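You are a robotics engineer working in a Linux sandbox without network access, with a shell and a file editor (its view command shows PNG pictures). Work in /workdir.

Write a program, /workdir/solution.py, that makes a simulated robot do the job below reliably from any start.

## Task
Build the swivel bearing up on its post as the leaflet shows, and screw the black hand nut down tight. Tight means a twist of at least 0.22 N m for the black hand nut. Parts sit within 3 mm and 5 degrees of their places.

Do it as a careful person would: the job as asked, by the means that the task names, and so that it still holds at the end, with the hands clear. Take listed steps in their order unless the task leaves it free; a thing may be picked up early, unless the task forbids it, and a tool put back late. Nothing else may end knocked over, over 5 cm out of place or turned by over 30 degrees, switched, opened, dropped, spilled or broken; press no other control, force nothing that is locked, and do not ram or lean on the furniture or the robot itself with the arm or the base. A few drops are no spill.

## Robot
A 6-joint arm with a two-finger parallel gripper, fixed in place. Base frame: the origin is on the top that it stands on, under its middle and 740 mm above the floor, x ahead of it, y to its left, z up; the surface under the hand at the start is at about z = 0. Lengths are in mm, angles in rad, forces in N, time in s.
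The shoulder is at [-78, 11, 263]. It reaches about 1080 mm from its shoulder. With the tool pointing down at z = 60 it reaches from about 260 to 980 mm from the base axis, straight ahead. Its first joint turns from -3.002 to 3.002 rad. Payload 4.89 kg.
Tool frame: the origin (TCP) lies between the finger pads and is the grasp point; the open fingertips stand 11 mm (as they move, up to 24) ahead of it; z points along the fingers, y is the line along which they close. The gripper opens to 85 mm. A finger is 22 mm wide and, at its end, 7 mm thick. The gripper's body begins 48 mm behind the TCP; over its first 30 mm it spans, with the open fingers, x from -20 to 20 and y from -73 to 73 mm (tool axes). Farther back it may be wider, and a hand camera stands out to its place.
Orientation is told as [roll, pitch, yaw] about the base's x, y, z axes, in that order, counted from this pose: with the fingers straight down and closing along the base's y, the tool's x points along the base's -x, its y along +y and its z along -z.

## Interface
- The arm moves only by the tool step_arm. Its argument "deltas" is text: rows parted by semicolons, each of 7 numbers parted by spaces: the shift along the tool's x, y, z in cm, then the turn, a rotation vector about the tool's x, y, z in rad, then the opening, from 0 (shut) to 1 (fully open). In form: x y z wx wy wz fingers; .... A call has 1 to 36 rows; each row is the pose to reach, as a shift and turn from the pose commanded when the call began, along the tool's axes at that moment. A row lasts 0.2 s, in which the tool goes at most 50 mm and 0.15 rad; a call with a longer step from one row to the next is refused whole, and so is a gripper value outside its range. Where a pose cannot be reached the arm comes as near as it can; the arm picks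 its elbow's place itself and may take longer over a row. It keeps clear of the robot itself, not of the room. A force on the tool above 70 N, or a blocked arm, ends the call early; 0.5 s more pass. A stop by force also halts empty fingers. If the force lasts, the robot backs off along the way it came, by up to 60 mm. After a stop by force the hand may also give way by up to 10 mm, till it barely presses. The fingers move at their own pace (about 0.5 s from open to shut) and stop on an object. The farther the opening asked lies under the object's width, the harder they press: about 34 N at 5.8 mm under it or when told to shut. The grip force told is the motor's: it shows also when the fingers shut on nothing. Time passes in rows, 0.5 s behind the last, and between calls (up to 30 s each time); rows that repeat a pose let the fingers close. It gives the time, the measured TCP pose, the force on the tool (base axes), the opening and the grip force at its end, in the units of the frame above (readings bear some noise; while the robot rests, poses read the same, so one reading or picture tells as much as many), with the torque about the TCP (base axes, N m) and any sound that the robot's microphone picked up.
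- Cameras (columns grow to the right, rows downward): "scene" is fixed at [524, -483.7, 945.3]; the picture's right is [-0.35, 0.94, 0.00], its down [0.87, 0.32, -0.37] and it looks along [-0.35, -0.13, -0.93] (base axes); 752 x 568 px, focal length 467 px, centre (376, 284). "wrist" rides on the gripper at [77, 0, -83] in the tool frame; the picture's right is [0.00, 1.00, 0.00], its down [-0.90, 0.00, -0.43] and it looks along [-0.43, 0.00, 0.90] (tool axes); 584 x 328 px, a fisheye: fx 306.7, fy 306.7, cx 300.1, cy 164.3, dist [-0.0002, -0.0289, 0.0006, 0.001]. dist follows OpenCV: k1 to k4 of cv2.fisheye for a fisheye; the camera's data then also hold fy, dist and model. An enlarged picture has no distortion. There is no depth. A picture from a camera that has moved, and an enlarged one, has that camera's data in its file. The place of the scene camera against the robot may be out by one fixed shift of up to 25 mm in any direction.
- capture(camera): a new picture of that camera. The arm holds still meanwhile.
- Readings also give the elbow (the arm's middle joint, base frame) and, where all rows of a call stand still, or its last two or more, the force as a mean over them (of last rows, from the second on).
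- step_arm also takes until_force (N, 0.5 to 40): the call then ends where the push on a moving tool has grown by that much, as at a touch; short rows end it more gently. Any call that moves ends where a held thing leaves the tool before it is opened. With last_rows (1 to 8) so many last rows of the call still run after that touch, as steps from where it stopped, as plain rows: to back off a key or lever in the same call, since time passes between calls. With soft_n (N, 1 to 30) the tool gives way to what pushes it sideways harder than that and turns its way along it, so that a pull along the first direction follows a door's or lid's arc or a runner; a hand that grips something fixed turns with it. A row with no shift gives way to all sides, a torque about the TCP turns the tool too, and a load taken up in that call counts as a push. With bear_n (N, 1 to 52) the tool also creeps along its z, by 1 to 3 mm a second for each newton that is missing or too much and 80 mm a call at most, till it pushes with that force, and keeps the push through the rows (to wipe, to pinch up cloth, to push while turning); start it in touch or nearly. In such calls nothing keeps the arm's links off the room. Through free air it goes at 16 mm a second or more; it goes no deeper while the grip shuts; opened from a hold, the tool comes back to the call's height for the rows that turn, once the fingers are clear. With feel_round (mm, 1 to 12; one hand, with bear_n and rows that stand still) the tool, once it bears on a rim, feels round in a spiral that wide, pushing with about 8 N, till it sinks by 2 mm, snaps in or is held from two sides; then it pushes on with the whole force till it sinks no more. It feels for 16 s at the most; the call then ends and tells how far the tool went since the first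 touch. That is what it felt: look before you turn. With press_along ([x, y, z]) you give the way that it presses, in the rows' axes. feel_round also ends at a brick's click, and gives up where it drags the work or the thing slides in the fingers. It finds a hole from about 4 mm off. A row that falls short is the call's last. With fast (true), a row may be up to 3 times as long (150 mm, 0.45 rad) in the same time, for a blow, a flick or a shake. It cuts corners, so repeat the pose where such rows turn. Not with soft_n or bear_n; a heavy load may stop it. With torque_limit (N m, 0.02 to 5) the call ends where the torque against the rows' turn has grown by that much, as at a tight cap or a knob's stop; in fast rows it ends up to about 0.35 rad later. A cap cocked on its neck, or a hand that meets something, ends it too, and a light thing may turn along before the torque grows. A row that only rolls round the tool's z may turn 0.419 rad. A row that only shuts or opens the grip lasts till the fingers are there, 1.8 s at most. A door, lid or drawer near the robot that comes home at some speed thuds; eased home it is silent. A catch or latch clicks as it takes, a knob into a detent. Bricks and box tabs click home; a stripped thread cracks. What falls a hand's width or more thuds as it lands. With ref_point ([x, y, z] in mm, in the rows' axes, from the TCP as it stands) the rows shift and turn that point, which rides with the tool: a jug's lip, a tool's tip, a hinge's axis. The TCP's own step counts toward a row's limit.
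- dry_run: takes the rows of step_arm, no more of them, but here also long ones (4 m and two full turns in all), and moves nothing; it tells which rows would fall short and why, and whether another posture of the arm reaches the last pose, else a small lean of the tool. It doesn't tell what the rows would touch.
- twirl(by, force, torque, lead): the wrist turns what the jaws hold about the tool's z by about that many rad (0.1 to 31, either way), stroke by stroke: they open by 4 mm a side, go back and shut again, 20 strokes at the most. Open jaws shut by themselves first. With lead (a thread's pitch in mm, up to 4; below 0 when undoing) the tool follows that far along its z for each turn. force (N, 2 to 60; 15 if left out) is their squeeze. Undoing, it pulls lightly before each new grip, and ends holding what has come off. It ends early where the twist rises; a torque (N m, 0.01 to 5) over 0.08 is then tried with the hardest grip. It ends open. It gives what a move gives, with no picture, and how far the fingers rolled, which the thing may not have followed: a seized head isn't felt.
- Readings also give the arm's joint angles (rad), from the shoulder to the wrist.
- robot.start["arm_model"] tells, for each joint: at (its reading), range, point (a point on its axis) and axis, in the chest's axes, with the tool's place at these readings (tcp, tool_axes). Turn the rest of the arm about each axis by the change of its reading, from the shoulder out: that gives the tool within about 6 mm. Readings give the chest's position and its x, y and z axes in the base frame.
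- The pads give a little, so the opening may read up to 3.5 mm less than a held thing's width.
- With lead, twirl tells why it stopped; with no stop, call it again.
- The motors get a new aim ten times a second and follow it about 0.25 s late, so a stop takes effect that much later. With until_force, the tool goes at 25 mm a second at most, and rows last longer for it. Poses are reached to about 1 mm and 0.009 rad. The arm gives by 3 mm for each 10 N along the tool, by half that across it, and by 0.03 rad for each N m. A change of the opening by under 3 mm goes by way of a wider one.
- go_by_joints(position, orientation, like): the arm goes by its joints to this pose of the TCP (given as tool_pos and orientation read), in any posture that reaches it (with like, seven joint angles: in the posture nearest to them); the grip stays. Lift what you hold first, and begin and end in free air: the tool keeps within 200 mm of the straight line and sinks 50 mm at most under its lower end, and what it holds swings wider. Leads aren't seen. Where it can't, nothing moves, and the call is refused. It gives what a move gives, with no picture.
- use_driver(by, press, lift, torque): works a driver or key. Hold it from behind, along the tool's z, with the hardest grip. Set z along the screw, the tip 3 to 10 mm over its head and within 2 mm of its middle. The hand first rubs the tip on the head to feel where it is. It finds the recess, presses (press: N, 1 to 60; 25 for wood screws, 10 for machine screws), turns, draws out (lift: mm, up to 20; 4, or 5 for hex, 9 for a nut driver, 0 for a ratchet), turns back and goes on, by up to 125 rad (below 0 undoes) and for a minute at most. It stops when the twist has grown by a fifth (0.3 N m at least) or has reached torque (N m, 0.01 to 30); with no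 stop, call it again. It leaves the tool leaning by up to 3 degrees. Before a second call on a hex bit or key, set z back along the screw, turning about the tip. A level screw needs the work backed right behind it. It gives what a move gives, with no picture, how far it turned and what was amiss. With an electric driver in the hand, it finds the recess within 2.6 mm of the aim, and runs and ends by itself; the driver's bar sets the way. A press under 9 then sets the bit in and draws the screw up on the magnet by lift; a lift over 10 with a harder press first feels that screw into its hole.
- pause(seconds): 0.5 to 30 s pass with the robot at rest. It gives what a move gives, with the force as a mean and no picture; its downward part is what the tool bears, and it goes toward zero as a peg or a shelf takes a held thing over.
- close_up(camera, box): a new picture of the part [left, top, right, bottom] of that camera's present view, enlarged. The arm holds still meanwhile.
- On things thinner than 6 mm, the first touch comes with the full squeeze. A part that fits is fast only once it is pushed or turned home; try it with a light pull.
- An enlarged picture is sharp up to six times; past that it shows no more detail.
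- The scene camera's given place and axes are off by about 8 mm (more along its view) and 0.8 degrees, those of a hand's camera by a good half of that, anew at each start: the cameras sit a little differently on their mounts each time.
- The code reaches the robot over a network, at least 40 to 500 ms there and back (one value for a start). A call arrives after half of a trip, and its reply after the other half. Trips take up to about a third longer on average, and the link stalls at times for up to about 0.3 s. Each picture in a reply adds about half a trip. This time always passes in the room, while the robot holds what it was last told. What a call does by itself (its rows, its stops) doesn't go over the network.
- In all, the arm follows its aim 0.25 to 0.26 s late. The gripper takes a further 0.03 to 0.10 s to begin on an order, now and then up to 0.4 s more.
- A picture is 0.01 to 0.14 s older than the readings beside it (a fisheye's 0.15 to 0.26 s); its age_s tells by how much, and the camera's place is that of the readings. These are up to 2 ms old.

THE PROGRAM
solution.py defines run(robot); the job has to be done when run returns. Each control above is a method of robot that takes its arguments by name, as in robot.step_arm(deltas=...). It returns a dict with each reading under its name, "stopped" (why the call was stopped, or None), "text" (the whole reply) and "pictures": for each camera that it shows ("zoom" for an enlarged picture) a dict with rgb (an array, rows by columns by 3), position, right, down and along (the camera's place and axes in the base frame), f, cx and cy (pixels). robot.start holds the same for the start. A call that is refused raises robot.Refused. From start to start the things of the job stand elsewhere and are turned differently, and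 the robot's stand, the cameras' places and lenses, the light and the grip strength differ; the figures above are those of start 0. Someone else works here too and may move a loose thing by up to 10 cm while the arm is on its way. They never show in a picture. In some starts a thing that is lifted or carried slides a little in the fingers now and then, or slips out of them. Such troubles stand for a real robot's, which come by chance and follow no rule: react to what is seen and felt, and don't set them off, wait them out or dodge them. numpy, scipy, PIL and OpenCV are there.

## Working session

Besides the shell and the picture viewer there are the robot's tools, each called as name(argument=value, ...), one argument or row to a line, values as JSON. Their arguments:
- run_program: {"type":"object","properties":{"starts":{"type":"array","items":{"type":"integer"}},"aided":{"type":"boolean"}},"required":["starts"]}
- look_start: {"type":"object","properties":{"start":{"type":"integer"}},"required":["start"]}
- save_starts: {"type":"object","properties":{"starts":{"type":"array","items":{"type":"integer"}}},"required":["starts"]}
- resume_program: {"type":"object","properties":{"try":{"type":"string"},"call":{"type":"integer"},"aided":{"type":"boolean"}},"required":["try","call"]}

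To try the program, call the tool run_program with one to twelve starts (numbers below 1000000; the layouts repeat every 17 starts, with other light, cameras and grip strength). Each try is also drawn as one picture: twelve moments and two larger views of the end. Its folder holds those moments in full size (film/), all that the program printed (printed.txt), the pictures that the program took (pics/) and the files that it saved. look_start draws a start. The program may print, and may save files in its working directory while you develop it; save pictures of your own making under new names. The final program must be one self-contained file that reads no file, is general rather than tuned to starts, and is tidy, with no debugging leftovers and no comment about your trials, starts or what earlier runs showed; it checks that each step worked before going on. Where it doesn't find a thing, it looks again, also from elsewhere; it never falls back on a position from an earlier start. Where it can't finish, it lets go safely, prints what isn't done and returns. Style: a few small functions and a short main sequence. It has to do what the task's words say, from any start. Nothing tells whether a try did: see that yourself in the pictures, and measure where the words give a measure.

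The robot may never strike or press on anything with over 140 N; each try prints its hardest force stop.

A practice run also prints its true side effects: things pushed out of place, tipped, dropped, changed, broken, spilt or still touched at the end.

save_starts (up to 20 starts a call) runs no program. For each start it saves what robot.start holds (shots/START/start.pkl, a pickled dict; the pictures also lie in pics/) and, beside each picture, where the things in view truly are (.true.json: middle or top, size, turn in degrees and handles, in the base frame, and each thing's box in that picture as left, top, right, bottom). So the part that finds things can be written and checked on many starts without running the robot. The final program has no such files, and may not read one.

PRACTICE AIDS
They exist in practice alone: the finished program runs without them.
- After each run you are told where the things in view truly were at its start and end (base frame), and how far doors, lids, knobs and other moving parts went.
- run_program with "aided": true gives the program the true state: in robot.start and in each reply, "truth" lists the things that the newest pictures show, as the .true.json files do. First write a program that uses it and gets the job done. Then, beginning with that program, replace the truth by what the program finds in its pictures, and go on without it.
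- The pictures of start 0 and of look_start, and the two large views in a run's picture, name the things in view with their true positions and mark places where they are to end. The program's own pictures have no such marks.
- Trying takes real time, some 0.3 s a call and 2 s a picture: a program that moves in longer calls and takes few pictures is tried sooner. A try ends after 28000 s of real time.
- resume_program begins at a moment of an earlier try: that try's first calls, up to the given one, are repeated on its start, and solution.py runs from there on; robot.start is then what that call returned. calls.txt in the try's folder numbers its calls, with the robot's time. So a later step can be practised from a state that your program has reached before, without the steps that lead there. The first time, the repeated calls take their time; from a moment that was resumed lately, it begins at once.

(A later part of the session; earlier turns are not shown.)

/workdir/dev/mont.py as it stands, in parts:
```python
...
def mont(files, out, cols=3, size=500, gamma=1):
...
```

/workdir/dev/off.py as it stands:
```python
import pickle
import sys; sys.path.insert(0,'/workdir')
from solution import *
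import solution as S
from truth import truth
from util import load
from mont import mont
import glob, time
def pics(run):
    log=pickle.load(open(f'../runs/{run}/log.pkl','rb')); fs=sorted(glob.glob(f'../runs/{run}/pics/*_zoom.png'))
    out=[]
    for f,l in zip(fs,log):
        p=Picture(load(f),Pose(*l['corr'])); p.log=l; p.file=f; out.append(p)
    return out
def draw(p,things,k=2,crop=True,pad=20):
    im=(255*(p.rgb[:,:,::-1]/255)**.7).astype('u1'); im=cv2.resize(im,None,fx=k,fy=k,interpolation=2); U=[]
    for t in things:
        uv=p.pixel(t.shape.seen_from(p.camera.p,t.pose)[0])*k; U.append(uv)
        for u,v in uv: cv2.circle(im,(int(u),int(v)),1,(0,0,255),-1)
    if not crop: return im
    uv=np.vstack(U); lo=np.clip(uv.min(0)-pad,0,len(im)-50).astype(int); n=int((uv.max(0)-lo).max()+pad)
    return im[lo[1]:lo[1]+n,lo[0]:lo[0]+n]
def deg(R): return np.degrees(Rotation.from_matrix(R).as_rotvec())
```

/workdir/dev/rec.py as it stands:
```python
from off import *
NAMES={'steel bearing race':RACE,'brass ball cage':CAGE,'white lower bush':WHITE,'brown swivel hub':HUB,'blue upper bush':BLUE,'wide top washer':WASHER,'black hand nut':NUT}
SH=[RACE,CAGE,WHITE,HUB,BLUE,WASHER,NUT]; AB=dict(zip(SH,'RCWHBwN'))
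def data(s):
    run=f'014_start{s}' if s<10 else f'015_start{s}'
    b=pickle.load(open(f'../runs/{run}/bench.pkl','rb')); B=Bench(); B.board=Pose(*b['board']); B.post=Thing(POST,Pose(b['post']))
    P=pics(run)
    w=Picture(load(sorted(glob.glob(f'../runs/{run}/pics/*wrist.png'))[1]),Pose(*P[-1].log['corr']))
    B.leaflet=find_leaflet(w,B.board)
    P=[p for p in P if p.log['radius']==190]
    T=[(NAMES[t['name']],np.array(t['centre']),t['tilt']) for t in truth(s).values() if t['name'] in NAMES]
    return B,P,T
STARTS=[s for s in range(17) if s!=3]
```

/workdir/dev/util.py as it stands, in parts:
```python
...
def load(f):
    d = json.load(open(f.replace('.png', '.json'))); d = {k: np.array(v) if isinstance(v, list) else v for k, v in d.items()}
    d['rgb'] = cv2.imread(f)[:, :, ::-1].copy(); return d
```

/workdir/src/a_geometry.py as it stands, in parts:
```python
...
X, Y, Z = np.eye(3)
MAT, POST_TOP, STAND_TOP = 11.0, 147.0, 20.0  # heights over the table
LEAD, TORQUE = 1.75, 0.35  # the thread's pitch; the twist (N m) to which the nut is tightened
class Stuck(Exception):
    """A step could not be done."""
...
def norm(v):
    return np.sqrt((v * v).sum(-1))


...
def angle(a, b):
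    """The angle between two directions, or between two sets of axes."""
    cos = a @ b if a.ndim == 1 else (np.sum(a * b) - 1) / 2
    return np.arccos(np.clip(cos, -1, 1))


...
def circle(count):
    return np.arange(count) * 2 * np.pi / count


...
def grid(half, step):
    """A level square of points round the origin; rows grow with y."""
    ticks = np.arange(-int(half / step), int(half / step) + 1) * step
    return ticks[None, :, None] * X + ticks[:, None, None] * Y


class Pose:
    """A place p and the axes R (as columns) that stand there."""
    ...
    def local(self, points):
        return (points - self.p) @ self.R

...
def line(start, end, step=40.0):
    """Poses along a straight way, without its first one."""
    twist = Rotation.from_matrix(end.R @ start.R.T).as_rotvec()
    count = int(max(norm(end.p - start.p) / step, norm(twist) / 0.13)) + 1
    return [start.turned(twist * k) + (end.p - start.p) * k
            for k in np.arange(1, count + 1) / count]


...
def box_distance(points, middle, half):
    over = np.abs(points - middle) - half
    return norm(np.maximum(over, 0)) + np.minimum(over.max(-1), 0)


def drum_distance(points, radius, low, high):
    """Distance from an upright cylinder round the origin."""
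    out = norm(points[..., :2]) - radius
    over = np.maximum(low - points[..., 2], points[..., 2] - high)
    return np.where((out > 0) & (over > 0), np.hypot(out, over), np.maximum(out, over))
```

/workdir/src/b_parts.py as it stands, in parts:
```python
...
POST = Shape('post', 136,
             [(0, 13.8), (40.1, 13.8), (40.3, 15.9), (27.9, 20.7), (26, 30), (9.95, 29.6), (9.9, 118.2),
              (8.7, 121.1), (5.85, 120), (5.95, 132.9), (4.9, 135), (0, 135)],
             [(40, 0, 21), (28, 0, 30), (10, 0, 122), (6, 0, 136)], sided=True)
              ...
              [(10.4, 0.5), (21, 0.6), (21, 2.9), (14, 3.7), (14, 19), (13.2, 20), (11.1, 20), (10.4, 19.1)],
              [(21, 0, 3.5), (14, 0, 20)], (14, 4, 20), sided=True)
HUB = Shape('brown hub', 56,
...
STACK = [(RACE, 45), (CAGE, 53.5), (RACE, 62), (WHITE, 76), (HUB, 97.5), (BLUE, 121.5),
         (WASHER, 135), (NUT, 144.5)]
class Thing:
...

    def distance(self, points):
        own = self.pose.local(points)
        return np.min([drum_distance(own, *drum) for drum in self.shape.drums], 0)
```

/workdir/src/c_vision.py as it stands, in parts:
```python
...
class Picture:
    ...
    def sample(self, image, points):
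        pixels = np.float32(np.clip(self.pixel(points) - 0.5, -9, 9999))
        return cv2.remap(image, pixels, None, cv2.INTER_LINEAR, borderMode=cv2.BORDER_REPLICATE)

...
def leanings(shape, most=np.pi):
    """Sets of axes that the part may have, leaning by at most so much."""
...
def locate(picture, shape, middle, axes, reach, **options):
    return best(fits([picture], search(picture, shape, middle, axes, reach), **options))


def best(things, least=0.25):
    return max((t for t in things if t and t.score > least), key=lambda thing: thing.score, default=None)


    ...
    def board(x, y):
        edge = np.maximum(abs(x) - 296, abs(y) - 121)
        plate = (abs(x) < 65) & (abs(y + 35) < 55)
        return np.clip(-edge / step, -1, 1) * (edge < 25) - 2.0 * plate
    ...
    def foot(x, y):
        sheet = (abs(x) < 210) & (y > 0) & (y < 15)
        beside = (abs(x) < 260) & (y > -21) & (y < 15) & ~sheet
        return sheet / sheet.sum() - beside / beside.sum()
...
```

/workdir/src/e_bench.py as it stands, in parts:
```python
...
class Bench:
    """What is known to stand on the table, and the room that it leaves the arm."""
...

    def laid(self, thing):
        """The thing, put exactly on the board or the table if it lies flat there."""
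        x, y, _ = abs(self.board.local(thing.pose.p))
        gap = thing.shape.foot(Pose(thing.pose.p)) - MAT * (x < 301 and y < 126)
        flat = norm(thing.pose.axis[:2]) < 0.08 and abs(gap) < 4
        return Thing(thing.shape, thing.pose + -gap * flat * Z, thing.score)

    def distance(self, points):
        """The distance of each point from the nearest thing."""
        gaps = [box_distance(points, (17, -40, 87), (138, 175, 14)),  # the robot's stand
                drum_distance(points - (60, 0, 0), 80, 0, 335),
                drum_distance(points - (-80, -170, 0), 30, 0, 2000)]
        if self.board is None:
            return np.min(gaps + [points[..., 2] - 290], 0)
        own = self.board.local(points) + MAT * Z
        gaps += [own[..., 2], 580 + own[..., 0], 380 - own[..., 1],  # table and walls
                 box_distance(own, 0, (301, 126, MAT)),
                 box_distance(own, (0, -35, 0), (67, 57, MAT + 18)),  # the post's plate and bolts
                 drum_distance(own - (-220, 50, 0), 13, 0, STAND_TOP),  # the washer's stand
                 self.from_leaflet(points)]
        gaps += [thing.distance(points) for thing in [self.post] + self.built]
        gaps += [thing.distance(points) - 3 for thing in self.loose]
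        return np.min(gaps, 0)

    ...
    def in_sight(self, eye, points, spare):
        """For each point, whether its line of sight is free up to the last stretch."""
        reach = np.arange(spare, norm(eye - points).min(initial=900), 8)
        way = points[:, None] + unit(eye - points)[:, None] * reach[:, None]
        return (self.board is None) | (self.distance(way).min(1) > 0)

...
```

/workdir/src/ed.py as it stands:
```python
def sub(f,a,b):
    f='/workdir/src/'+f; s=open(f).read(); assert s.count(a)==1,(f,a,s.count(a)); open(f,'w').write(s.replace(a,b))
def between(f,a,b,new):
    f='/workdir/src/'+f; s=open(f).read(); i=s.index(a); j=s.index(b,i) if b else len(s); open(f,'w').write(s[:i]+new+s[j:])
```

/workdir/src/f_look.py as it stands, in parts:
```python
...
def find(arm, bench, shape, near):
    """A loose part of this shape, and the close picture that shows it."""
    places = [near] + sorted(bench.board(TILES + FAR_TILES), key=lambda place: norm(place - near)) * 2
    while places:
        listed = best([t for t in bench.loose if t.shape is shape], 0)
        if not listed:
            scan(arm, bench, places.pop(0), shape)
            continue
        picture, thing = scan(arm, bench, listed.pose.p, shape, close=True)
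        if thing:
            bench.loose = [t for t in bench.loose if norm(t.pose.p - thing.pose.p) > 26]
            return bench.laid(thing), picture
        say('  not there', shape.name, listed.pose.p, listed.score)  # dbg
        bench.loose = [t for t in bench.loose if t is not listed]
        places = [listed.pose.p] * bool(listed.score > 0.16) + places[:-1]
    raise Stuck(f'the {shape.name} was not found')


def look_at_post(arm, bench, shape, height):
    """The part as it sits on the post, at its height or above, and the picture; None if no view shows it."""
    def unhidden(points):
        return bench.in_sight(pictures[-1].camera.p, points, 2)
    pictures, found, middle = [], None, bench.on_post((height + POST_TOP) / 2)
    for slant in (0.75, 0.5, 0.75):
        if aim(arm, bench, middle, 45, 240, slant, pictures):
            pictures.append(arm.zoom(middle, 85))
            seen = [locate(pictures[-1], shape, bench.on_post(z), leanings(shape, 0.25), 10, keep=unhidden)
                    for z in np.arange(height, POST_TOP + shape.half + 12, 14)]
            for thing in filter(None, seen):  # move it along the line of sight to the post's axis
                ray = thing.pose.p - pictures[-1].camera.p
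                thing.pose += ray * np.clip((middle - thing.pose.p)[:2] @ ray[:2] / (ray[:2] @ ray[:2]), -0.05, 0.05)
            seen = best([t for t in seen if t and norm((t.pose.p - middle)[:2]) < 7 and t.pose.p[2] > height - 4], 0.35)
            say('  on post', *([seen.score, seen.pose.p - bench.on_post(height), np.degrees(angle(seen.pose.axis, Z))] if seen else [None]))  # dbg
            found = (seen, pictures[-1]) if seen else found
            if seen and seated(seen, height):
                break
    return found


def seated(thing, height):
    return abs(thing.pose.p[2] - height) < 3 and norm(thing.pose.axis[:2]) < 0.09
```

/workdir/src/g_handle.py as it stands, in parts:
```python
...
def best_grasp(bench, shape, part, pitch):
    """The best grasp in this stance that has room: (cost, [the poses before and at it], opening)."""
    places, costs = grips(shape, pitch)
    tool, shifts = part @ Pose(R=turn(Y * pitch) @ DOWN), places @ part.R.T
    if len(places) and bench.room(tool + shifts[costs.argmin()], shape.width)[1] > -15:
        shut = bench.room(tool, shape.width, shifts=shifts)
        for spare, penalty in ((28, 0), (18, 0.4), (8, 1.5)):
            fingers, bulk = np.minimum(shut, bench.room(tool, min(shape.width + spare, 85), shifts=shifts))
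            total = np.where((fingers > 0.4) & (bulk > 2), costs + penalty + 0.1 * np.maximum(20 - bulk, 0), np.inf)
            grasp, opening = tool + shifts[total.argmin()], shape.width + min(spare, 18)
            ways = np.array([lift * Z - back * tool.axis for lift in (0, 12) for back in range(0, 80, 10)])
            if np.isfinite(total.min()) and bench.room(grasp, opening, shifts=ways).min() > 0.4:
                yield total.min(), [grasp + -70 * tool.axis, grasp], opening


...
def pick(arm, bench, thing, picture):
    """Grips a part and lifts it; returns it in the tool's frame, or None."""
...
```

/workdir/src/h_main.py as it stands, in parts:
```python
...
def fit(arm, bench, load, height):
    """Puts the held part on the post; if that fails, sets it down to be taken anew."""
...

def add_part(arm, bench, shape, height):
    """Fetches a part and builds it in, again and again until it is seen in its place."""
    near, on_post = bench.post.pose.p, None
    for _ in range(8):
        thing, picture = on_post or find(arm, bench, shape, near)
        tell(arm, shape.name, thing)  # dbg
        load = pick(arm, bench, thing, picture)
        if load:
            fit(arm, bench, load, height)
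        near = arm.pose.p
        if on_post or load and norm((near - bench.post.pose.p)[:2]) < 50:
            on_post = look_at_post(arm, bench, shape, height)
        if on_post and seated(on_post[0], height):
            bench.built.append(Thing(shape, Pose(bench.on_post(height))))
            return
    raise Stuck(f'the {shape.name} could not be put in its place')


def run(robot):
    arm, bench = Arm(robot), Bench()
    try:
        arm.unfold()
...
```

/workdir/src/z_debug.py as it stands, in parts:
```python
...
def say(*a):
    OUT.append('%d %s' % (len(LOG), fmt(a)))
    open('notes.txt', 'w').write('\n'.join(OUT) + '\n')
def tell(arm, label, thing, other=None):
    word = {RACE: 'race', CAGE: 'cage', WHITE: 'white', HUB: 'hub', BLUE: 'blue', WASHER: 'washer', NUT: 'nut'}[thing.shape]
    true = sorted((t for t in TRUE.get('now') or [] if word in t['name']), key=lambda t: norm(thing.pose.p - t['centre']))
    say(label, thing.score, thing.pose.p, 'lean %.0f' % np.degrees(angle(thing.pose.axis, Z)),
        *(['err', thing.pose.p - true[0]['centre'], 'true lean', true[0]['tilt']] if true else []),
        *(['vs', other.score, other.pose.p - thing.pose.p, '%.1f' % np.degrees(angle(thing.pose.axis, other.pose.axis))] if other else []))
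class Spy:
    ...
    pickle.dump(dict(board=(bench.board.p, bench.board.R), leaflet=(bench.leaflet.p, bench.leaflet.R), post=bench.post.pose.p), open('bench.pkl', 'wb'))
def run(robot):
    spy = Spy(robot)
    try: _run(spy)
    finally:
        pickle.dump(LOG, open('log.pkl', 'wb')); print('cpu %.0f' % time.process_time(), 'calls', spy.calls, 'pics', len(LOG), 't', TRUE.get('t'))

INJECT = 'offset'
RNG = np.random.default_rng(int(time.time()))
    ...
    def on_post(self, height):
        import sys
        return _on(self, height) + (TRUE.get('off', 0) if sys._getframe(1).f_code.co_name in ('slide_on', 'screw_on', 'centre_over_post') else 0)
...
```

run_program(
  starts=[44,45,46],
  aided=true,
)

```text
start 44: the program ran to its end; ended at 875 s after 156 calls; force stops 0; side effects: none; picture: runs/026_start44/film.png
truly, at the start (base frame, mm): steel bearing race middle [688.0, -61.0, 4.0], turned -170.0 degrees; brass ball cage middle [271.0, -11.0, 5.0], turned 24.0 degrees; steel bearing race middle [717.0, -356.0, 15.0], turned 139.0 degrees; white lower bush middle [390.0, -311.0, 21.0], turned -70.0 degrees; brown swivel hub middle [572.0, -266.0, 39.0], turned -89.0 degrees; blue upper bush middle [220.0, -369.0, 23.0], turned 173.0 degrees; wide top washer middle [640.0, -295.0, 22.0], turned 0.0 degrees; black hand nut middle [299.0, -275.0, 19.0], turned 158.0 degrees; swivel post middle [420.0, -210.0, 79.0], turned -180.0 degrees; swivel job board middle [420.0, -245.0, 13.0], turned -180.0 degrees
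truly, at the end (base frame, mm): steel bearing race middle [688.0, -61.0, 4.0], turned -170.0 degrees; brass ball cage middle [385.0, -130.0, 16.0], turned 23.0 degrees; steel bearing race middle [420.0, -210.0, 45.0], turned 133.0 degrees; white lower bush middle [390.0, -311.0, 21.0], turned -70.0 degrees; brown swivel hub middle [572.0, -266.0, 39.0], turned -89.0 degrees; blue upper bush middle [220.0, -369.0, 23.0], turned 173.0 degrees; wide top washer middle [640.0, -295.0, 22.0], turned 0.0 degrees; black hand nut middle [299.0, -275.0, 19.0], turned 158.0 degrees; swivel post middle [420.0, -210.0, 79.0], turned 180.0 degrees; swivel job board middle [420.0, -245.0, 13.0], turned 180.0 degrees; swivel leaflet middle [355.0, -528.0, 133.0], turned 179.0 degrees
Stopped: the brass ball cage could not be put in its place. Not done: brass ball cage, steel race, white lower bush, brown hub, blue upper bush, washer, black hand nut
cpu 879 calls 156 pics 44 t 874.8

start 45: the program ran to its end; ended at 832 s after 243 calls; force stops 0; side effects: none; picture: runs/026_start45/film.png
truly, at the start (base frame, mm): steel bearing race middle [543.0, -255.0, 15.0], turned 86.0 degrees; brass ball cage middle [134.0, -268.0, 16.0], turned 53.0 degrees; steel bearing race middle [547.0, -174.0, 15.0], turned 113.0 degrees; white lower bush middle [411.0, -235.0, 21.0], turned 154.0 degrees; brown swivel hub middle [626.0, 8.0, 28.0], turned 30.0 degrees; blue upper bush middle [341.0, 13.0, 12.0], turned -26.0 degrees; wide top washer middle [640.0, -195.0, 22.0], turned 0.0 degrees; black hand nut middle [304.0, -275.0, 17.0], turned -87.0 degrees; swivel post middle [420.0, -110.0, 79.0], turned 180.0 degrees; swivel job board middle [420.0,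 -145.0, 13.0], turned 180.0 degrees
truly, at the end (base frame, mm): steel bearing race middle [419.0, -110.0, 45.0], turned 99.0 degrees; brass ball cage middle [419.0, -111.0, 53.0], turned 113.0 degrees; steel bearing race middle [419.0, -111.0, 62.0], turned 110.0 degrees; white lower bush middle [419.0, -111.0, 76.0], turned 167.0 degrees; brown swivel hub middle [419.0, -111.0, 98.0], turned -2.0 degrees; blue upper bush middle [420.0, -110.0, 122.0], turned -35.0 degrees; wide top washer middle [419.0, -111.0, 135.0], turned -6.0 degrees; black hand nut middle [419.0, -110.0, 145.0], turned -46.0 degrees; swivel post middle [419.0, -110.0, 79.0], turned 180.0 degrees; swivel job board middle [420.0, -145.0, 13.0], turned -180.0 degrees; swivel leaflet middle [460.0, -414.0, 133.0], turned 179.0 degrees
The bearing is built and the nut is tight.
cpu 324 calls 243 pics 46 t 831.4

start 46: the program ran to its end; ended at 868 s after 246 calls; force stops 1, the hardest at 70 N; side effects: none; picture: runs/026_start46/film.png
truly, at the start (base frame, mm): steel bearing race middle [782.0, -242.0, 11.0], turned -95.0 degrees; brass ball cage middle [453.0, -307.0, 16.0], turned -8.0 degrees; steel bearing race middle [641.0, -121.0, 15.0], turned 148.0 degrees; white lower bush middle [162.0, -330.0, 18.0], turned -15.0 degrees; brown swivel hub middle [349.0, -362.0, 39.0], turned -162.0 degrees; blue upper bush middle [254.0, -365.0, 23.0], turned 52.0 degrees; wide top washer middle [690.0, -295.0, 22.0], turned 0.0 degrees; black hand nut middle [333.0, -276.0, 19.0], turned -4.0 degrees; swivel post middle [470.0, -210.0, 79.0], turned -180.0 degrees; swivel job board middle [470.0, -245.0, 13.0], turned -180.0 degrees
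truly, at the end (base frame, mm): steel bearing race middle [470.0, -210.0, 45.0], turned -115.0 degrees; brass ball cage middle [470.0, -210.0, 53.0], turned -7.0 degrees; steel bearing race middle [470.0, -210.0, 62.0], turned 133.0 degrees; white lower bush middle [470.0, -210.0, 76.0], turned 64.0 degrees; brown swivel hub middle [470.0, -210.0, 98.0], turned -135.0 degrees; blue upper bush middle [470.0, -210.0, 122.0], turned 97.0 degrees; wide top washer middle [470.0, -210.0, 135.0], turned -9.0 degrees; black hand nut middle [470.0, -210.0, 145.0], turned 27.0 degrees; swivel post middle [470.0, -210.0, 79.0], turned -180.0 degrees; swivel job board middle [470.0, -245.0, 13.0], turned -180.0 degrees; swivel leaflet middle [556.0, -515.0, 133.0], turned 177.0 degrees
The bearing is built and the nut is tight.
cpu 337 calls 246 pics 49 t 868.2
```

```bash
cd /workdir/runs; f(){ grep -v -E "dry|as much as" $1/notes.txt | awk -v a=$2 -v b=$3 '$1>=a && $1<=b' | cut -c1-140; echo; }; f 026_start44 15 26; grep -c dry 026_start44/notes.txt; grep -h -E "inject|blocked|slid|nut |stop |twirl|set down|SOUND" 026_start46/notes.txt | grep -v "as much as" | cut -c1-130
```

```text
15   on post 0.72 [-0.04 0.07 -0.79] 0.86
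16 brass ball cage 0.76 [269.0 -11.3 4.5] lean 1 err [-2.0 -0.3 -0.5] true lean 0
17   near 0.78 [269.6 -11.3 4.5] lean 0 err [-1.4 -0.3 -0.5] true lean 0 vs 0.81 [-0.0 0.1 -1.3] 1.3
17   grip 47.10 [0.74 0.47 -0.61] tilt 0.39 pitch 0.39 [0.90 -0.50 0.50]
17   SOUND heard: thud
17   stop stopped in row 11: the held thing left the tool; the commanded pose is [419.3 -210.0 190.6] [-0.90 -0.20 0.60] 39.60
18   on post None
19   on post 0.41 [0.02 -0.04 -0.14] 30.70
20   on post None
20 brass ball cage 0.41 [419.4 -210.2 53.4] lean 31 err [34.4 -80.2 37.4] true lean 0
21   gone None
22   on post None
23   on post 0.45 [1.3 1.5 2.4] 17.34
24   on post None
24 brass ball cage 0.45 [420.7 -208.6 55.9] lean 17 err [35.7 -78.6 39.9] true lean 0
25   near 0.36 [419.7 -210.2 47.9] lean 5 err [34.7 -80.2 31.9] true lean 0 vs 0.39 [0.1 -0.1 1.3] 2.3
25   no grasp
26   on post None

0
14   inject [0.2 1.9 0.0]
14   blocked [0.3 -1.5 27.7]
14   slid [0.5 -1.4 38.0] [0.3 -1.2 -3.9]
18   inject [2.7 -0.8 0.0]
18   blocked [-1.0 1.0 50.0]
18   slid [-2.0 1.0 24.4] [-2.4 0.1 -5.4]
22   inject [-0.6 -2.0 0.0]
22   blocked [1.7 1.3 50.3]
22   stop stopped in row 5: it sank and bears again, or is held from two sides;  [469.9 -210.5 148.9] [0.0 1.8 -1.1] 50.00
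22   slid [1.1 1.8 66.0] [0.9 2.0 45.1]
23   inject [1.8 0.1 0.0]
24   inject [-1.5 1.6 0.0]
24   blocked [1.6 -1.3 17.5]
24   stop stopped in row 5: it sank and bears again, or is held from two sides;  [469.0 -206.3 97.8] [0.60 0.00 1.00] 50.00
24   slid [1.7 -1.6 15.8] [1.5 -1.6 -5.1]
29   stop stopped in row 2: the force on the tool passed its limit at 70 N (the  [83.1 -337.7 29.3] [0.30 1.00 -0.50] 27.00
30   inject [1.3 -2.2 0.0]
30   blocked [-1.6 2.5 40.6]
30   stop stopped in row 5: it sank and bears again, or is held from two sides;  [470.3 -209.7 98.4] [0.3 0.3 1.4] 27.00
30   slid [-1.3 2.7 2.1] [-0.4 3.2 -5.9]
36   inject [-0.9 -1.9 0.0]
36   blocked [0.0 -0.9 16.5]
36   stop stopped in row 5: it sank and bears again, or is held from two sides;  [469.4 -209.8 120.4] [-0.20 0.40 -0.10] 42.50
36   slid [0.7 1.9 0.5] [0.8 1.9 0.5]
40   inject [-1.0 2.1 0.0]
40   slid [0.4 -1.5 4.2] [0.3 -1.5 2.3]
44   inject [-0.8 -2.3 0.0]
44   blocked [-1.1 0.1 4.9]
44   stop stopped in row 5: it sank and bears again, or is held from two sides;  [469.2 -210.0 156.9] [0.10 0.50 1.00] 37.70
44   slid [0.7 2.3 6.7] [0.6 2.1 -0.9]
46 black hand nut 0.67 [331.7 -276.2 19.0] lean 1 err [-1.3 -0.2 0.0] true lean 0
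48   inject [-1.9 -0.6 0.0]
48   nut touch [1.8 0.7 8.4] [1.1 2.2 -2.5]
48   stop stopped in row 5: it sank and bears again, or is held from two sides;  [468.5 -209.9 169.5] [-1.1 -2.1 0.2] 38.50
48   nut felt [1.8 0.7 8.4] [-1.1 -2.1 0.2]
48   twirl 5.09 [-0.10 -0.50 0.80]
48   stop the twist at the wrist rose to the torque asked for [470.0 -209.9 163.0] [-0.20 -0.50 0.00] 57.80
48   twirl 1.89 [-0.20 -0.50 0.00]
```

View /workdir/runs/026_start44/film.png

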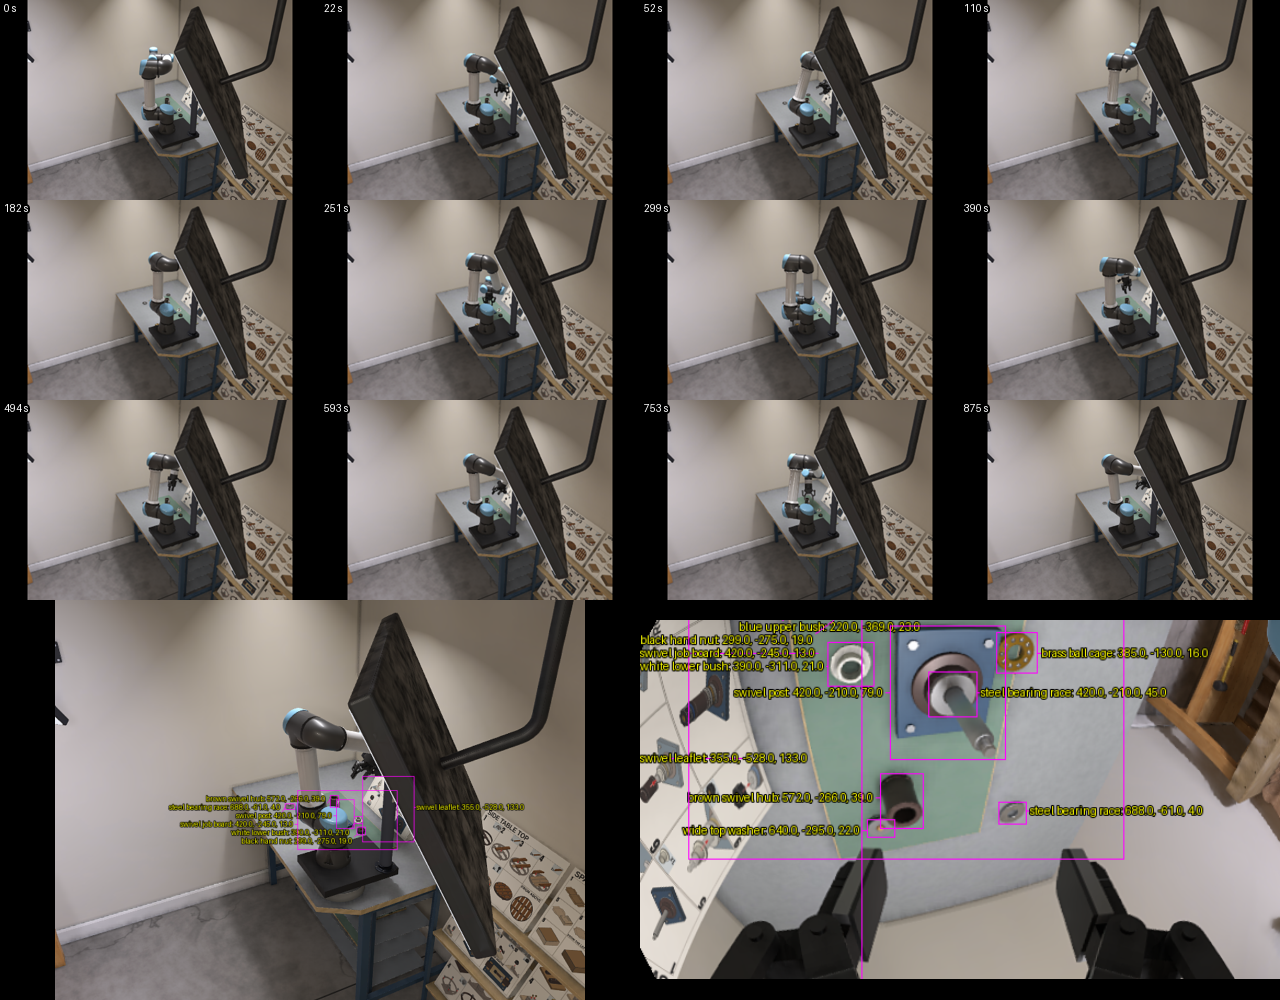

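```bash
cd /workdir/runs; f(){ grep -v -E "dry|as much as" $1/notes.txt | awk -v a=$2 -v b=$3 '$1>=a && $1<=b' | cut -c1-200; echo; }; f 026_start46 26 30; f 026_start46 22 24;  grep -h "on post" 01[78]_*/notes.txt 024_*/notes.txt 026_start4[56]/notes.txt | awk '{print $4}' | sort | uniq -c | head -12 | tr '\n' ' '; grep -h -E "inject|blocked|slid|nut |stop |twirl|set down|SOUND" 026_start45/notes.txt | grep -v -E "as much as|inject|sank" | cut -c1-130; cd ../dev; python - <<'E'
from rec import *
P=pics('026_start46')
mont([P[k].file for k in (21,22,23,27,28,29)],'/tmp/m.png',3,380)
for k in (26,27,28,29): print(k,[ (t['centre'],t['tilt']) for t in P[k].log['truth'] if 'white' in t['name']], P[k].log['call'])
E
```

```text
26 white lower bush 0.66 [160.8 -330.8 18.2] lean 28 err [-1.2 -0.8 0.2] true lean 28
27   gone None
28 white lower bush 0.68 [82.9 -336.9 10.0] lean 0 err [-1.1 0.1 0.0] true lean 0
29   near 0.70 [82.7 -338.1 10.0] lean 0 err [-1.3 -1.1 0.0] true lean 0 vs 0.84 [0.0 -0.1 -1.6] 0.2
29   stop stopped in row 2: the force on the tool passed its limit at 70 N (the  [83.1 -337.7 29.3] [0.30 1.00 -0.50] 27.00
29   grip 27.00 [0.87 0.49 -0.63] tilt 0.20 pitch 0.20 [0.30 1.00 -0.50]
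30   hand 0.65 [469.8 -210.4 176.8] lean 1 err [-1.2 -0.4 -1.2] true lean 1 vs 1.00 [1.3 -0.7 1.0] 0.7
30   inject [1.3 -2.2 0.0]
30   blocked [-1.6 2.5 40.6]
30   stop stopped in row 5: it sank and bears again, or is held from two sides;  [470.3 -209.7 98.4] [0.3 0.3 1.4] 27.00
30   slid [-1.3 2.7 2.1] [-0.4 3.2 -5.9]

22   hand 0.79 [471.9 -211.9 169.1] lean 1 err [-1.1 -0.9 -0.9] true lean 1 vs 1.00 [-0.6 0.4 1.5] 0.8
22   inject [-0.6 -2.0 0.0]
22   blocked [1.7 1.3 50.3]
22   stop stopped in row 5: it sank and bears again, or is held from two sides;  [469.9 -210.5 148.9] [0.0 1.8 -1.1] 50.00
22   slid [1.1 1.8 66.0] [0.9 2.0 45.1]
23   hand 0.75 [468.1 -212.9 171.9] lean 12 err [-0.9 -0.9 -1.1] true lean 12 vs 1.00 [0.27 0.52 -0.72] 11.4
23   inject [1.8 0.1 0.0]
24   hand 0.75 [470.0 -209.1 171.8] lean 0 err [-1.0 -1.1 -1.2] true lean 0 vs 1.00 [0.09 -0.42 0.28] 0.2
24   inject [-1.5 1.6 0.0]
24   blocked [1.6 -1.3 17.5]
24   stop stopped in row 5: it sank and bears again, or is held from two sides;  [469.0 -206.3 97.8] [0.60 0.00 1.00] 50.00
24   slid [1.7 -1.6 15.8] [1.5 -1.6 -5.1]

      2 0.59       3 0.60       3 0.63       3 0.64       3 0.65       5 0.66       3 0.67       1 0.68       4 0.69       9 0.70       9 0.71       2 0.72 14   slid [0.7 1.7 39.6] [0.6 1.7 -0.1]
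18   blocked [0.5 -2.0 31.2]
18   slid [0.2 -1.7 29.0] [0.1 -1.6 -1.0]
22   blocked [1.0 1.7 10.3]
22   slid [1.1 1.6 17.8] [1.1 2.1 -5.2]
26   blocked [1.3 -3.1 57.9]
26   slid [1.7 -1.6 9.5] [1.7 -1.6 2.6]
30   blocked [-1.4 -0.8 16.6]
30   slid [0.4 -1.2 0.6] [0.4 -1.2 0.6]
34   blocked [-0.4 1.5 21.9]
34   slid [-2.4 1.7 0.1] [-2.2 1.6 0.1]
38   slid [0.4 -2.0 9.3] [0.4 -2.0 1.4]
40 black hand nut 0.50 [305.0 -272.4 20.4] lean 34 err [1.0 2.6 3.4] true lean 33
42   set down [573.5 -70.8 35.6]
43 black hand nut 0.81 [578.4 -72.3 19.0] lean 1 err [-0.61 0.68 0.00] true lean 0
45   nut touch [2.3 0.0 8.5] [-0.20 -0.80 1.00]
45   nut felt [2.3 -0.1 8.5] [-0.20 0.60 -0.10]
45   twirl 3.91 [-0.10 0.70 0.10]
45   stop the twist at the wrist rose to the torque asked for [419.5 -109.6 160.7] [-1.1 -0.7 -0.2] 60.10
45   twirl 0.19 [-1.1 -0.7 -0.2]
26 [([84.0, -337.0, 10.0], 0)] 124
27 [([84.0, -337.0, 10.0], 0)] 127
28 [([84.0, -337.0, 10.0], 0)] 130
29 [([471.0, -210.0, 178.0], 1)] 138
```

View /tmp/m.png

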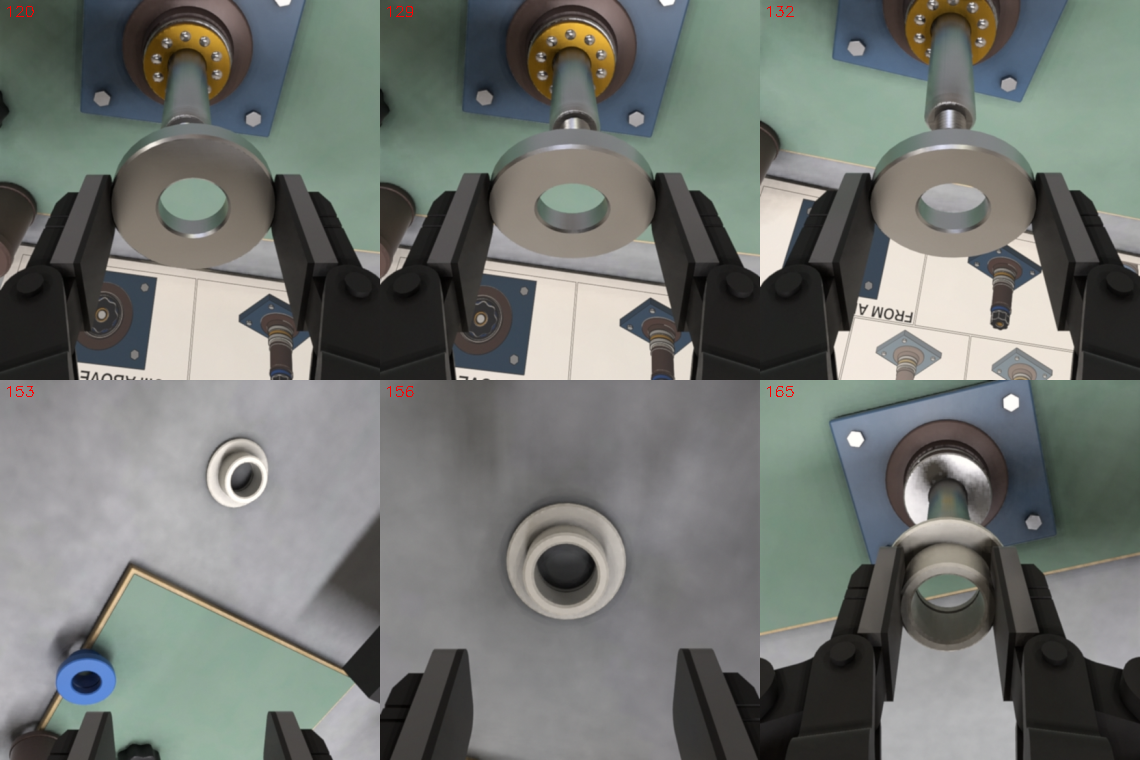

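```bash
cd /workdir/dev; cat > phantom.py <<'E'
from rec import *
import sys
def onpost(p,B,shape,height):
    un=lambda pts:B.in_sight(p.camera.p,pts,2)
    middle=B.on_post((height+POST_TOP)/2)
    seen=[locate(p,shape,B.on_post(z),leanings(shape,0.25),10,keep=un) for z in np.arange(height,POST_TOP+shape.half+12,14)]
    for t in filter(None,seen):
        ray=t.pose.p-p.camera.p; t.pose+=ray*np.clip((middle-t.pose.p)[:2]@ray[:2]/(ray[:2]@ray[:2]),-.05,.05)
    return best([t for t in seen if t and norm((t.pose.p-middle)[:2])<7 and shape.foot(t.pose)>height-shape.half-4],0.2)
for run in sys.argv[1:]:
    b=pickle.load(open(f'../runs/{run}/bench.pkl','rb')); B=Bench(); B.board=Pose(*b['board']); B.leaflet=Pose(*b['leaflet']); B.post=Thing(POST,Pose(b['post']))
    P=[p for p in pics(run) if p.log['radius']==85]
    if len(P)!=8: print(run,len(P)); continue
    out=[]
    for k in range(7):
        B.built=[Thing(s,Pose(B.on_post(h))) for s,h in STACK[:k+1]]
        s,h=STACK[k+1]; t=onpost(P[k],B,s,h)
        out.append(AB[s]+(' %.2f/%d/%d'%(t.score,t.pose.p[2]-h,np.degrees(angle(t.pose.axis,Z))) if t else ' -'))
    print(run[4:],' | '.join(out),flush=True)
E
(python phantom.py 024_start34 024_start37 024_start39 024_start41 026_start45 > /tmp/a.txt &  python phantom.py 024_start42 024_start43 026_start46 018_start2 018_start4 018_start6 > /tmp/b.txt; wait); cat /tmp/a.txt /tmp/b.txt
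python - <<'E'
from rec import *
run='026_start46'; b=pickle.load(open(f'../runs/{run}/bench.pkl','rb')); board=Pose(*b['board'])
p=pics(run)[0]
pts=board(grid(80,0.25)+[0,-35,0]); pts[...,2]=29
im=p.sample(p.rgb,pts)[:,:,::-1].astype('u1').copy()
for v in range(-80,81,10):
    k=int((v+80)*4); cv2.line(im,(k,0),(k,12),(0,0,255),1); cv2.line(im,(0,k),(12,k),(0,0,255),1)
for sx in (-1,1):
  for sy in (-1,1): cv2.circle(im,(int((80+sx*52)*4),int((80+sy*42)*4)),28,(0,0,255),1)
cv2.imwrite('/tmp/m.png',cv2.resize(im,(480,480)))
E
```

```text
start34 C - | R - | W - | H - | B - | w - | N -
start37 C - | R - | W - | H - | B - | w - | N -
024_start39 10
024_start41 10
start45 C - | R - | W - | H - | B - | w - | N -
024_start42 9
024_start43 9
start46 C - | R - | W - | H - | B - | w - | N -
start2 C - | R - | W - | H - | B - | w - | N -
start4 C - | R - | W - | H - | B - | w - | N -
start6 C - | R - | W - | H - | B - | w - | N -
```

View /tmp/m.png

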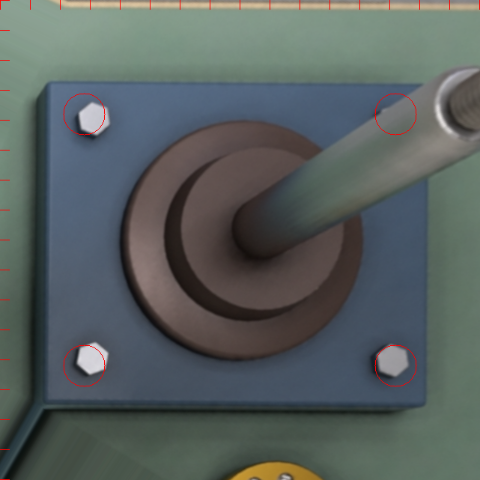

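```bash
cd /workdir/runs; for r in 024_start39 024_start41 024_start42 024_start43; do grep "on post" $r/notes.txt | awk -v r=$r '{ if (NR>1 && $1==prev+1) {print r, last; print r, $0}; prev=$1; last=$0}'; done | uniq; grep -c . 024_start41/notes.txt; grep -E "on post" 024_start41/notes.txt | awk '{printf "%s ", $1}'; grep -E "^[0-9]+ [a-z]" 024_start41/notes.txt | awk '{printf "%s:%s ", $1,$2}'
```

```text
024_start39 33   on post 0.60 [0.1 -0.1 -3.2] 3.90
024_start39 34   on post 0.64 [0.4 0.0 -3.0] 0.19
024_start39 35   on post 0.64 [0.0 -0.8 -3.0] 3.07
024_start41 31   on post 0.65 [-0.2 0.1 -3.4] 3.72
024_start41 32   on post 0.63 [0.5 -0.2 -3.2] 1.16
024_start41 33   on post 0.66 [0.5 0.3 -2.1] 1.39
024_start42 32   on post 0.63 [-0.4 0.2 -3.4] 3.61
024_start42 33   on post 0.60 [-0.5 0.3 -1.8] 0.40
024_start43 31   on post 0.65 [0.0 0.1 -3.4] 3.51
024_start43 32   on post 0.69 [0.1 0.1 -1.1] 0.25
63
15 19 23 27 31 32 33 39 43 47 12:steel 16:brass 20:steel 24:white 28:brown 34:blue 36:blue 40:washer 44:black 
```

```bash
cd /workdir/src && python - <<'E'
from ed import *
sub('f_look.py',"""            seen = best([t for t in seen if t and norm((t.pose.p - middle)[:2]) < 7 and t.pose.p[2] > height - 4], 0.35)
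""","""            seen = best([t for t in seen if t and norm((t.pose.p - middle)[:2]) < 7
                         and shape.foot(t.pose) > height - shape.half - 7], 0.5)
""")
sub('f_look.py',"return abs(thing.pose.p[2] - height) < 3 and norm(thing.pose.axis[:2]) < 0.09","return thing.pose.p[2] < height + 3 and norm(thing.pose.axis[:2]) < 0.09")
sub('b_parts.py',"[(21, 0, 3.5), (14, 0, 20)], (14, 4, 20)","[(21, 0, 5.5), (14, 0, 20)], (14, 5, 20)")
sub('g_handle.py',"""            total = np.where((fingers > 0.4) & (bulk > 2), costs + penalty + 0.1 * np.maximum(20 - bulk, 0), np.inf)
""","""            cramped = 0.8 * np.maximum(2 - fingers, 0) + 0.1 * np.maximum(20 - bulk, 0)
            total = np.where((fingers > 0.4) & (bulk > 2), costs + penalty + cramped, np.inf)
""")
sub('e_bench.py',"""                 box_distance(own, (0, -35, 0), (67, 57, MAT + 18)),  # the post's plate and bolts
""","""                 box_distance(own, (0, -35, 0), (66, 56, PLATE)),  # the post's plate and its bolts
                 drum_distance(abs(own + 35 * Y) - (50, 40, 0), 7, 0, PLATE + 5),
""")
sub('a_geometry.py',"MAT, POST_TOP, STAND_TOP = 11.0, 147.0, 20.0","MAT, PLATE, POST_TOP, STAND_TOP = 11.0, 25.0, 147.0, 20.0")
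between('e_bench.py',"    def laid(","    def distance(",'''    def laid(self, thing):
        """The thing, put exactly on the plate, the board or the table if it lies flat there."""
        x, y, _ = self.board.local(thing.pose.p)
        ground = PLATE if abs(x) < 65 and abs(y + 35) < 55 else MAT * (abs(x) < 301 and abs(y) < 126)
        gap = thing.shape.foot(Pose(thing.pose.p)) - ground
        flat = norm(thing.pose.axis[:2]) < 0.08 and abs(gap) < 4
        return Thing(thing.shape, thing.pose + -gap * flat * Z, thing.score)

''')
sub('f_look.py','''"""A loose part of this shape, and the close picture that shows it."""''','''"""A loose part of this shape and the close picture that shows it, or None."""''')
sub('f_look.py',"""    raise Stuck(f'the {shape.name} was not found')
""","")
between('h_main.py',"def add_part","def run(",'''def add_part(arm, bench, shape, height):
    """Fetches a part and builds it in, again and again until it is seen in its place."""
    near, on_post = bench.post.pose.p, None
    for _ in range(10):
        sighting = on_post or find(arm, bench, shape, near)
        if sighting: tell(arm, shape.name, sighting[0])  # dbg
        load = sighting and pick(arm, bench, *sighting)
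        if load:
            fit(arm, bench, load, height)
        near = arm.pose.p
        left_at_post = load and norm((near - bench.post.pose.p)[:2]) < 50
        on_post = (left_at_post or not sighting) and look_at_post(arm, bench, shape, height)
        if on_post and seated(on_post[0], height):
            bench.built.append(Thing(shape, Pose(bench.on_post(height))))
            return
        if not (sighting or on_post):
            raise Stuck(f'the {shape.name} was not found')
    raise Stuck(f'the {shape.name} could not be put in its place')


''')
s=open('z_debug.py').read()
s=s.replace("INJECT = 'offset'","INJECT = 'drop'")
s+='''
if INJECT == 'drop':
    _go = go_to_first
    DROPPED = set()
    def go_to_first(arm, bench, options, load=None):
        key = len(bench.built)
        if not load or key in DROPPED: return _go(arm, bench, options, load)
        DROPPED.add(key)
        if RNG.random() < 0.35: return _go(arm, bench, options, load)
        follow = arm.follow
        def slip(poses, **k):
            n = int(RNG.integers(0, len(poses) - 1)); follow(poses[:n + 1])
            keep = arm.opening; arm.opening = load.shape.width + 6
            follow([arm.pose] * 3); arm.opening = keep; follow([arm.pose] * 3)
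            say('  DROP', load.shape.name, arm.pose.p); return 'dropped'
        arm.follow = slip
        try: return _go(arm, bench, options, load)
        finally: del arm.follow
'''
open('z_debug.py','w').write(s)
E
./build.sh
```

```text
1244 ../solution.py
```

run_program(
  starts=[47,48,49,50],
  aided=true,
)

```text
start 47: the program ran to its end; ended at 1211 s after 318 calls; force stops 0; side effects: none; picture: runs/027_start47/film.png
truly, at the start (base frame, mm): steel bearing race middle [741.0, -64.0, 13.0], turned -29.0 degrees; brass ball cage middle [332.0, -323.0, 15.0], turned 178.0 degrees; steel bearing race middle [577.0, 6.0, 4.0], turned 137.0 degrees; white lower bush middle [332.0, -63.0, 19.0], turned 52.0 degrees; brown swivel hub middle [491.0, -36.0, 28.0], turned 156.0 degrees; blue upper bush middle [212.0, -313.0, 23.0], turned 131.0 degrees; wide top washer middle [690.0, -245.0, 22.0], turned 0.0 degrees; black hand nut middle [466.0, -275.0, 19.0], turned -166.0 degrees; swivel leaflet middle [492.0, -477.0, 133.0], turned -178.0 degrees; swivel post middle [470.0, -160.0, 79.0], turned 180.0 degrees; swivel job board middle [470.0, -195.0, 13.0], turned 180.0 degrees
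truly, at the end (base frame, mm): steel bearing race middle [470.0, -160.0, 45.0], turned -66.0 degrees; brass ball cage middle [470.0, -160.0, 54.0], turned -142.0 degrees; steel bearing race middle [470.0, -160.0, 62.0], turned 88.0 degrees; white lower bush middle [470.0, -160.0, 76.0], turned 21.0 degrees; brown swivel hub middle [470.0, -161.0, 98.0], turned 141.0 degrees; blue upper bush middle [470.0, -160.0, 122.0], turned -174.0 degrees; wide top washer middle [382.0, -129.0, 13.0], turned -92.0 degrees; black hand nut middle [466.0, -275.0, 19.0], turned -166.0 degrees; swivel post middle [470.0, -160.0, 79.0], turned 180.0 degrees; swivel job board middle [470.0, -195.0, 13.0], turned 180.0 degrees
Stopped: the washer could not be put in its place. Not done: washer, black hand nut
cpu 779 calls 318 pics 67 t 1210.4

start 48: the program ran to its end; ended at 1139 s after 295 calls; force stops 0; side effects: none; picture: runs/027_start48/film.png
truly, at the start (base frame, mm): steel bearing race middle [744.0, -174.0, 15.0], turned -64.0 degrees; brass ball cage middle [307.0, -309.0, 16.0], turned 168.0 degrees; steel bearing race middle [695.0, -269.0, 15.0], turned 64.0 degrees; white lower bush middle [286.0, -161.0, 18.0], turned -16.0 degrees; brown swivel hub middle [422.0, -372.0, 39.0], turned 46.0 degrees; blue upper bush middle [639.0, -414.0, 23.0], turned -87.0 degrees; wide top washer middle [690.0, -345.0, 22.0], turned 0.0 degrees; black hand nut middle [218.0, -389.0, 19.0], turned -117.0 degrees; swivel post middle [470.0, -260.0, 79.0], turned -180.0 degrees; swivel job board middle [470.0, -295.0, 13.0], turned -180.0 degrees
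truly, at the end (base frame, mm): steel bearing race middle [470.0, -260.0, 45.0], turned -70.0 degrees; brass ball cage middle [470.0, -260.0, 54.0], turned -169.0 degrees; steel bearing race middle [470.0, -260.0, 62.0], turned 68.0 degrees; white lower bush middle [470.0, -260.0, 76.0], turned -141.0 degrees; brown swivel hub middle [470.0, -260.0, 98.0], turned 55.0 degrees; blue upper bush middle [470.0, -260.0, 122.0], turned -85.0 degrees; wide top washer middle [463.0, -444.0, 2.0], turned 133.0 degrees; black hand nut middle [218.0, -389.0, 19.0], turned -117.0 degrees; swivel leaflet middle [444.0, -560.0, 133.0], turned 178.0 degrees; swivel job board middle [470.0, -295.0, 13.0], turned -180.0 degrees; swivel post middle [470.0, -260.0, 79.0], turned -180.0 degrees
Stopped: the washer could not be put in its place. Not done: washer, black hand nut
cpu 687 calls 295 pics 61 t 1139.1

start 49: the program ran to its end; ended at 1316 s after 345 calls; force stops 0; side effects: none; picture: runs/027_start49/film.png
truly, at the start (base frame, mm): steel bearing race middle [756.0, -279.0, 15.0], turned -154.0 degrees; brass ball cage middle [168.0, -304.0, 15.0], turned -84.0 degrees; steel bearing race middle [685.0, -60.0, 12.0], turned 170.0 degrees; white lower bush middle [432.0, -49.0, 10.0], turned 47.0 degrees; brown swivel hub middle [758.0, -197.0, 39.0], turned -54.0 degrees; blue upper bush middle [505.0, -265.0, 23.0], turned 155.0 degrees; wide top washer middle [690.0, -245.0, 22.0], turned 0.0 degrees; black hand nut middle [333.0, -316.0, 19.0], turned 2.0 degrees
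truly, at the end (base frame, mm): steel bearing race middle [470.0, -160.0, 62.0], turned -159.0 degrees; brass ball cage middle [470.0, -160.0, 54.0], turned -15.0 degrees; steel bearing race middle [470.0, -160.0, 45.0], turned 132.0 degrees; white lower bush middle [470.0, -160.0, 76.0], turned 46.0 degrees; brown swivel hub middle [470.0, -160.0, 98.0], turned -73.0 degrees; blue upper bush middle [470.0, -160.0, 122.0], turned 159.0 degrees; wide top washer middle [398.0, -14.0, 2.0], turned -70.0 degrees; black hand nut middle [333.0, -316.0, 19.0], turned 2.0 degrees; swivel post middle [470.0, -160.0, 79.0], turned -180.0 degrees; swivel job board middle [470.0, -195.0, 13.0], turned 180.0 degrees
Stopped: the washer could not be put in its place. Not done: washer, black hand nut
cpu 777 calls 345 pics 71 t 1315.7

start 50: the program ran to its end; ended at 919 s after 201 calls; force stops 0; side effects: sw cage on the floor; picture: runs/027_start50/film.png
truly, at the start (base frame, mm): steel bearing race middle [704.0, -268.0, 15.0], turned -137.0 degrees; brass ball cage middle [432.0, -93.0, 5.0], turned -97.0 degrees; steel bearing race middle [515.0, -370.0, 15.0], turned 83.0 degrees; white lower bush middle [423.0, -407.0, 21.0], turned -1.0 degrees; brown swivel hub middle [820.0, -468.0, 22.0], turned -177.0 degrees; blue upper bush middle [321.0, -361.0, 23.0], turned -111.0 degrees; wide top washer middle [690.0, -345.0, 22.0], turned 0.0 degrees; black hand nut middle [273.0, -295.0, 19.0], turned 106.0 degrees; swivel leaflet middle [458.0, -565.0, 133.0], turned 175.0 degrees
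truly, at the end (base frame, mm): steel bearing race middle [470.0, -260.0, 45.0], turned -142.0 degrees; steel bearing race middle [502.0, -365.0, 15.0], turned -71.0 degrees; white lower bush middle [423.0, -407.0, 21.0], turned -1.0 degrees; brown swivel hub middle [820.0, -468.0, 22.0], turned -177.0 degrees; blue upper bush middle [321.0, -361.0, 23.0], turned -111.0 degrees; wide top washer middle [690.0, -345.0, 22.0], turned 0.0 degrees; black hand nut middle [273.0, -295.0, 19.0], turned 106.0 degrees; swivel post middle [470.0, -260.0, 79.0], turned -180.0 degrees; swivel job board middle [470.0, -295.0, 13.0], turned -180.0 degrees; swivel leaflet middle [458.0, -565.0, 133.0], turned 175.0 degrees
Stopped: the brass ball cage was not found. Not done: brass ball cage, steel race, white lower bush, brown hub, blue upper bush, washer, black hand nut
cpu 518 calls 201 pics 54 t 919.2
```

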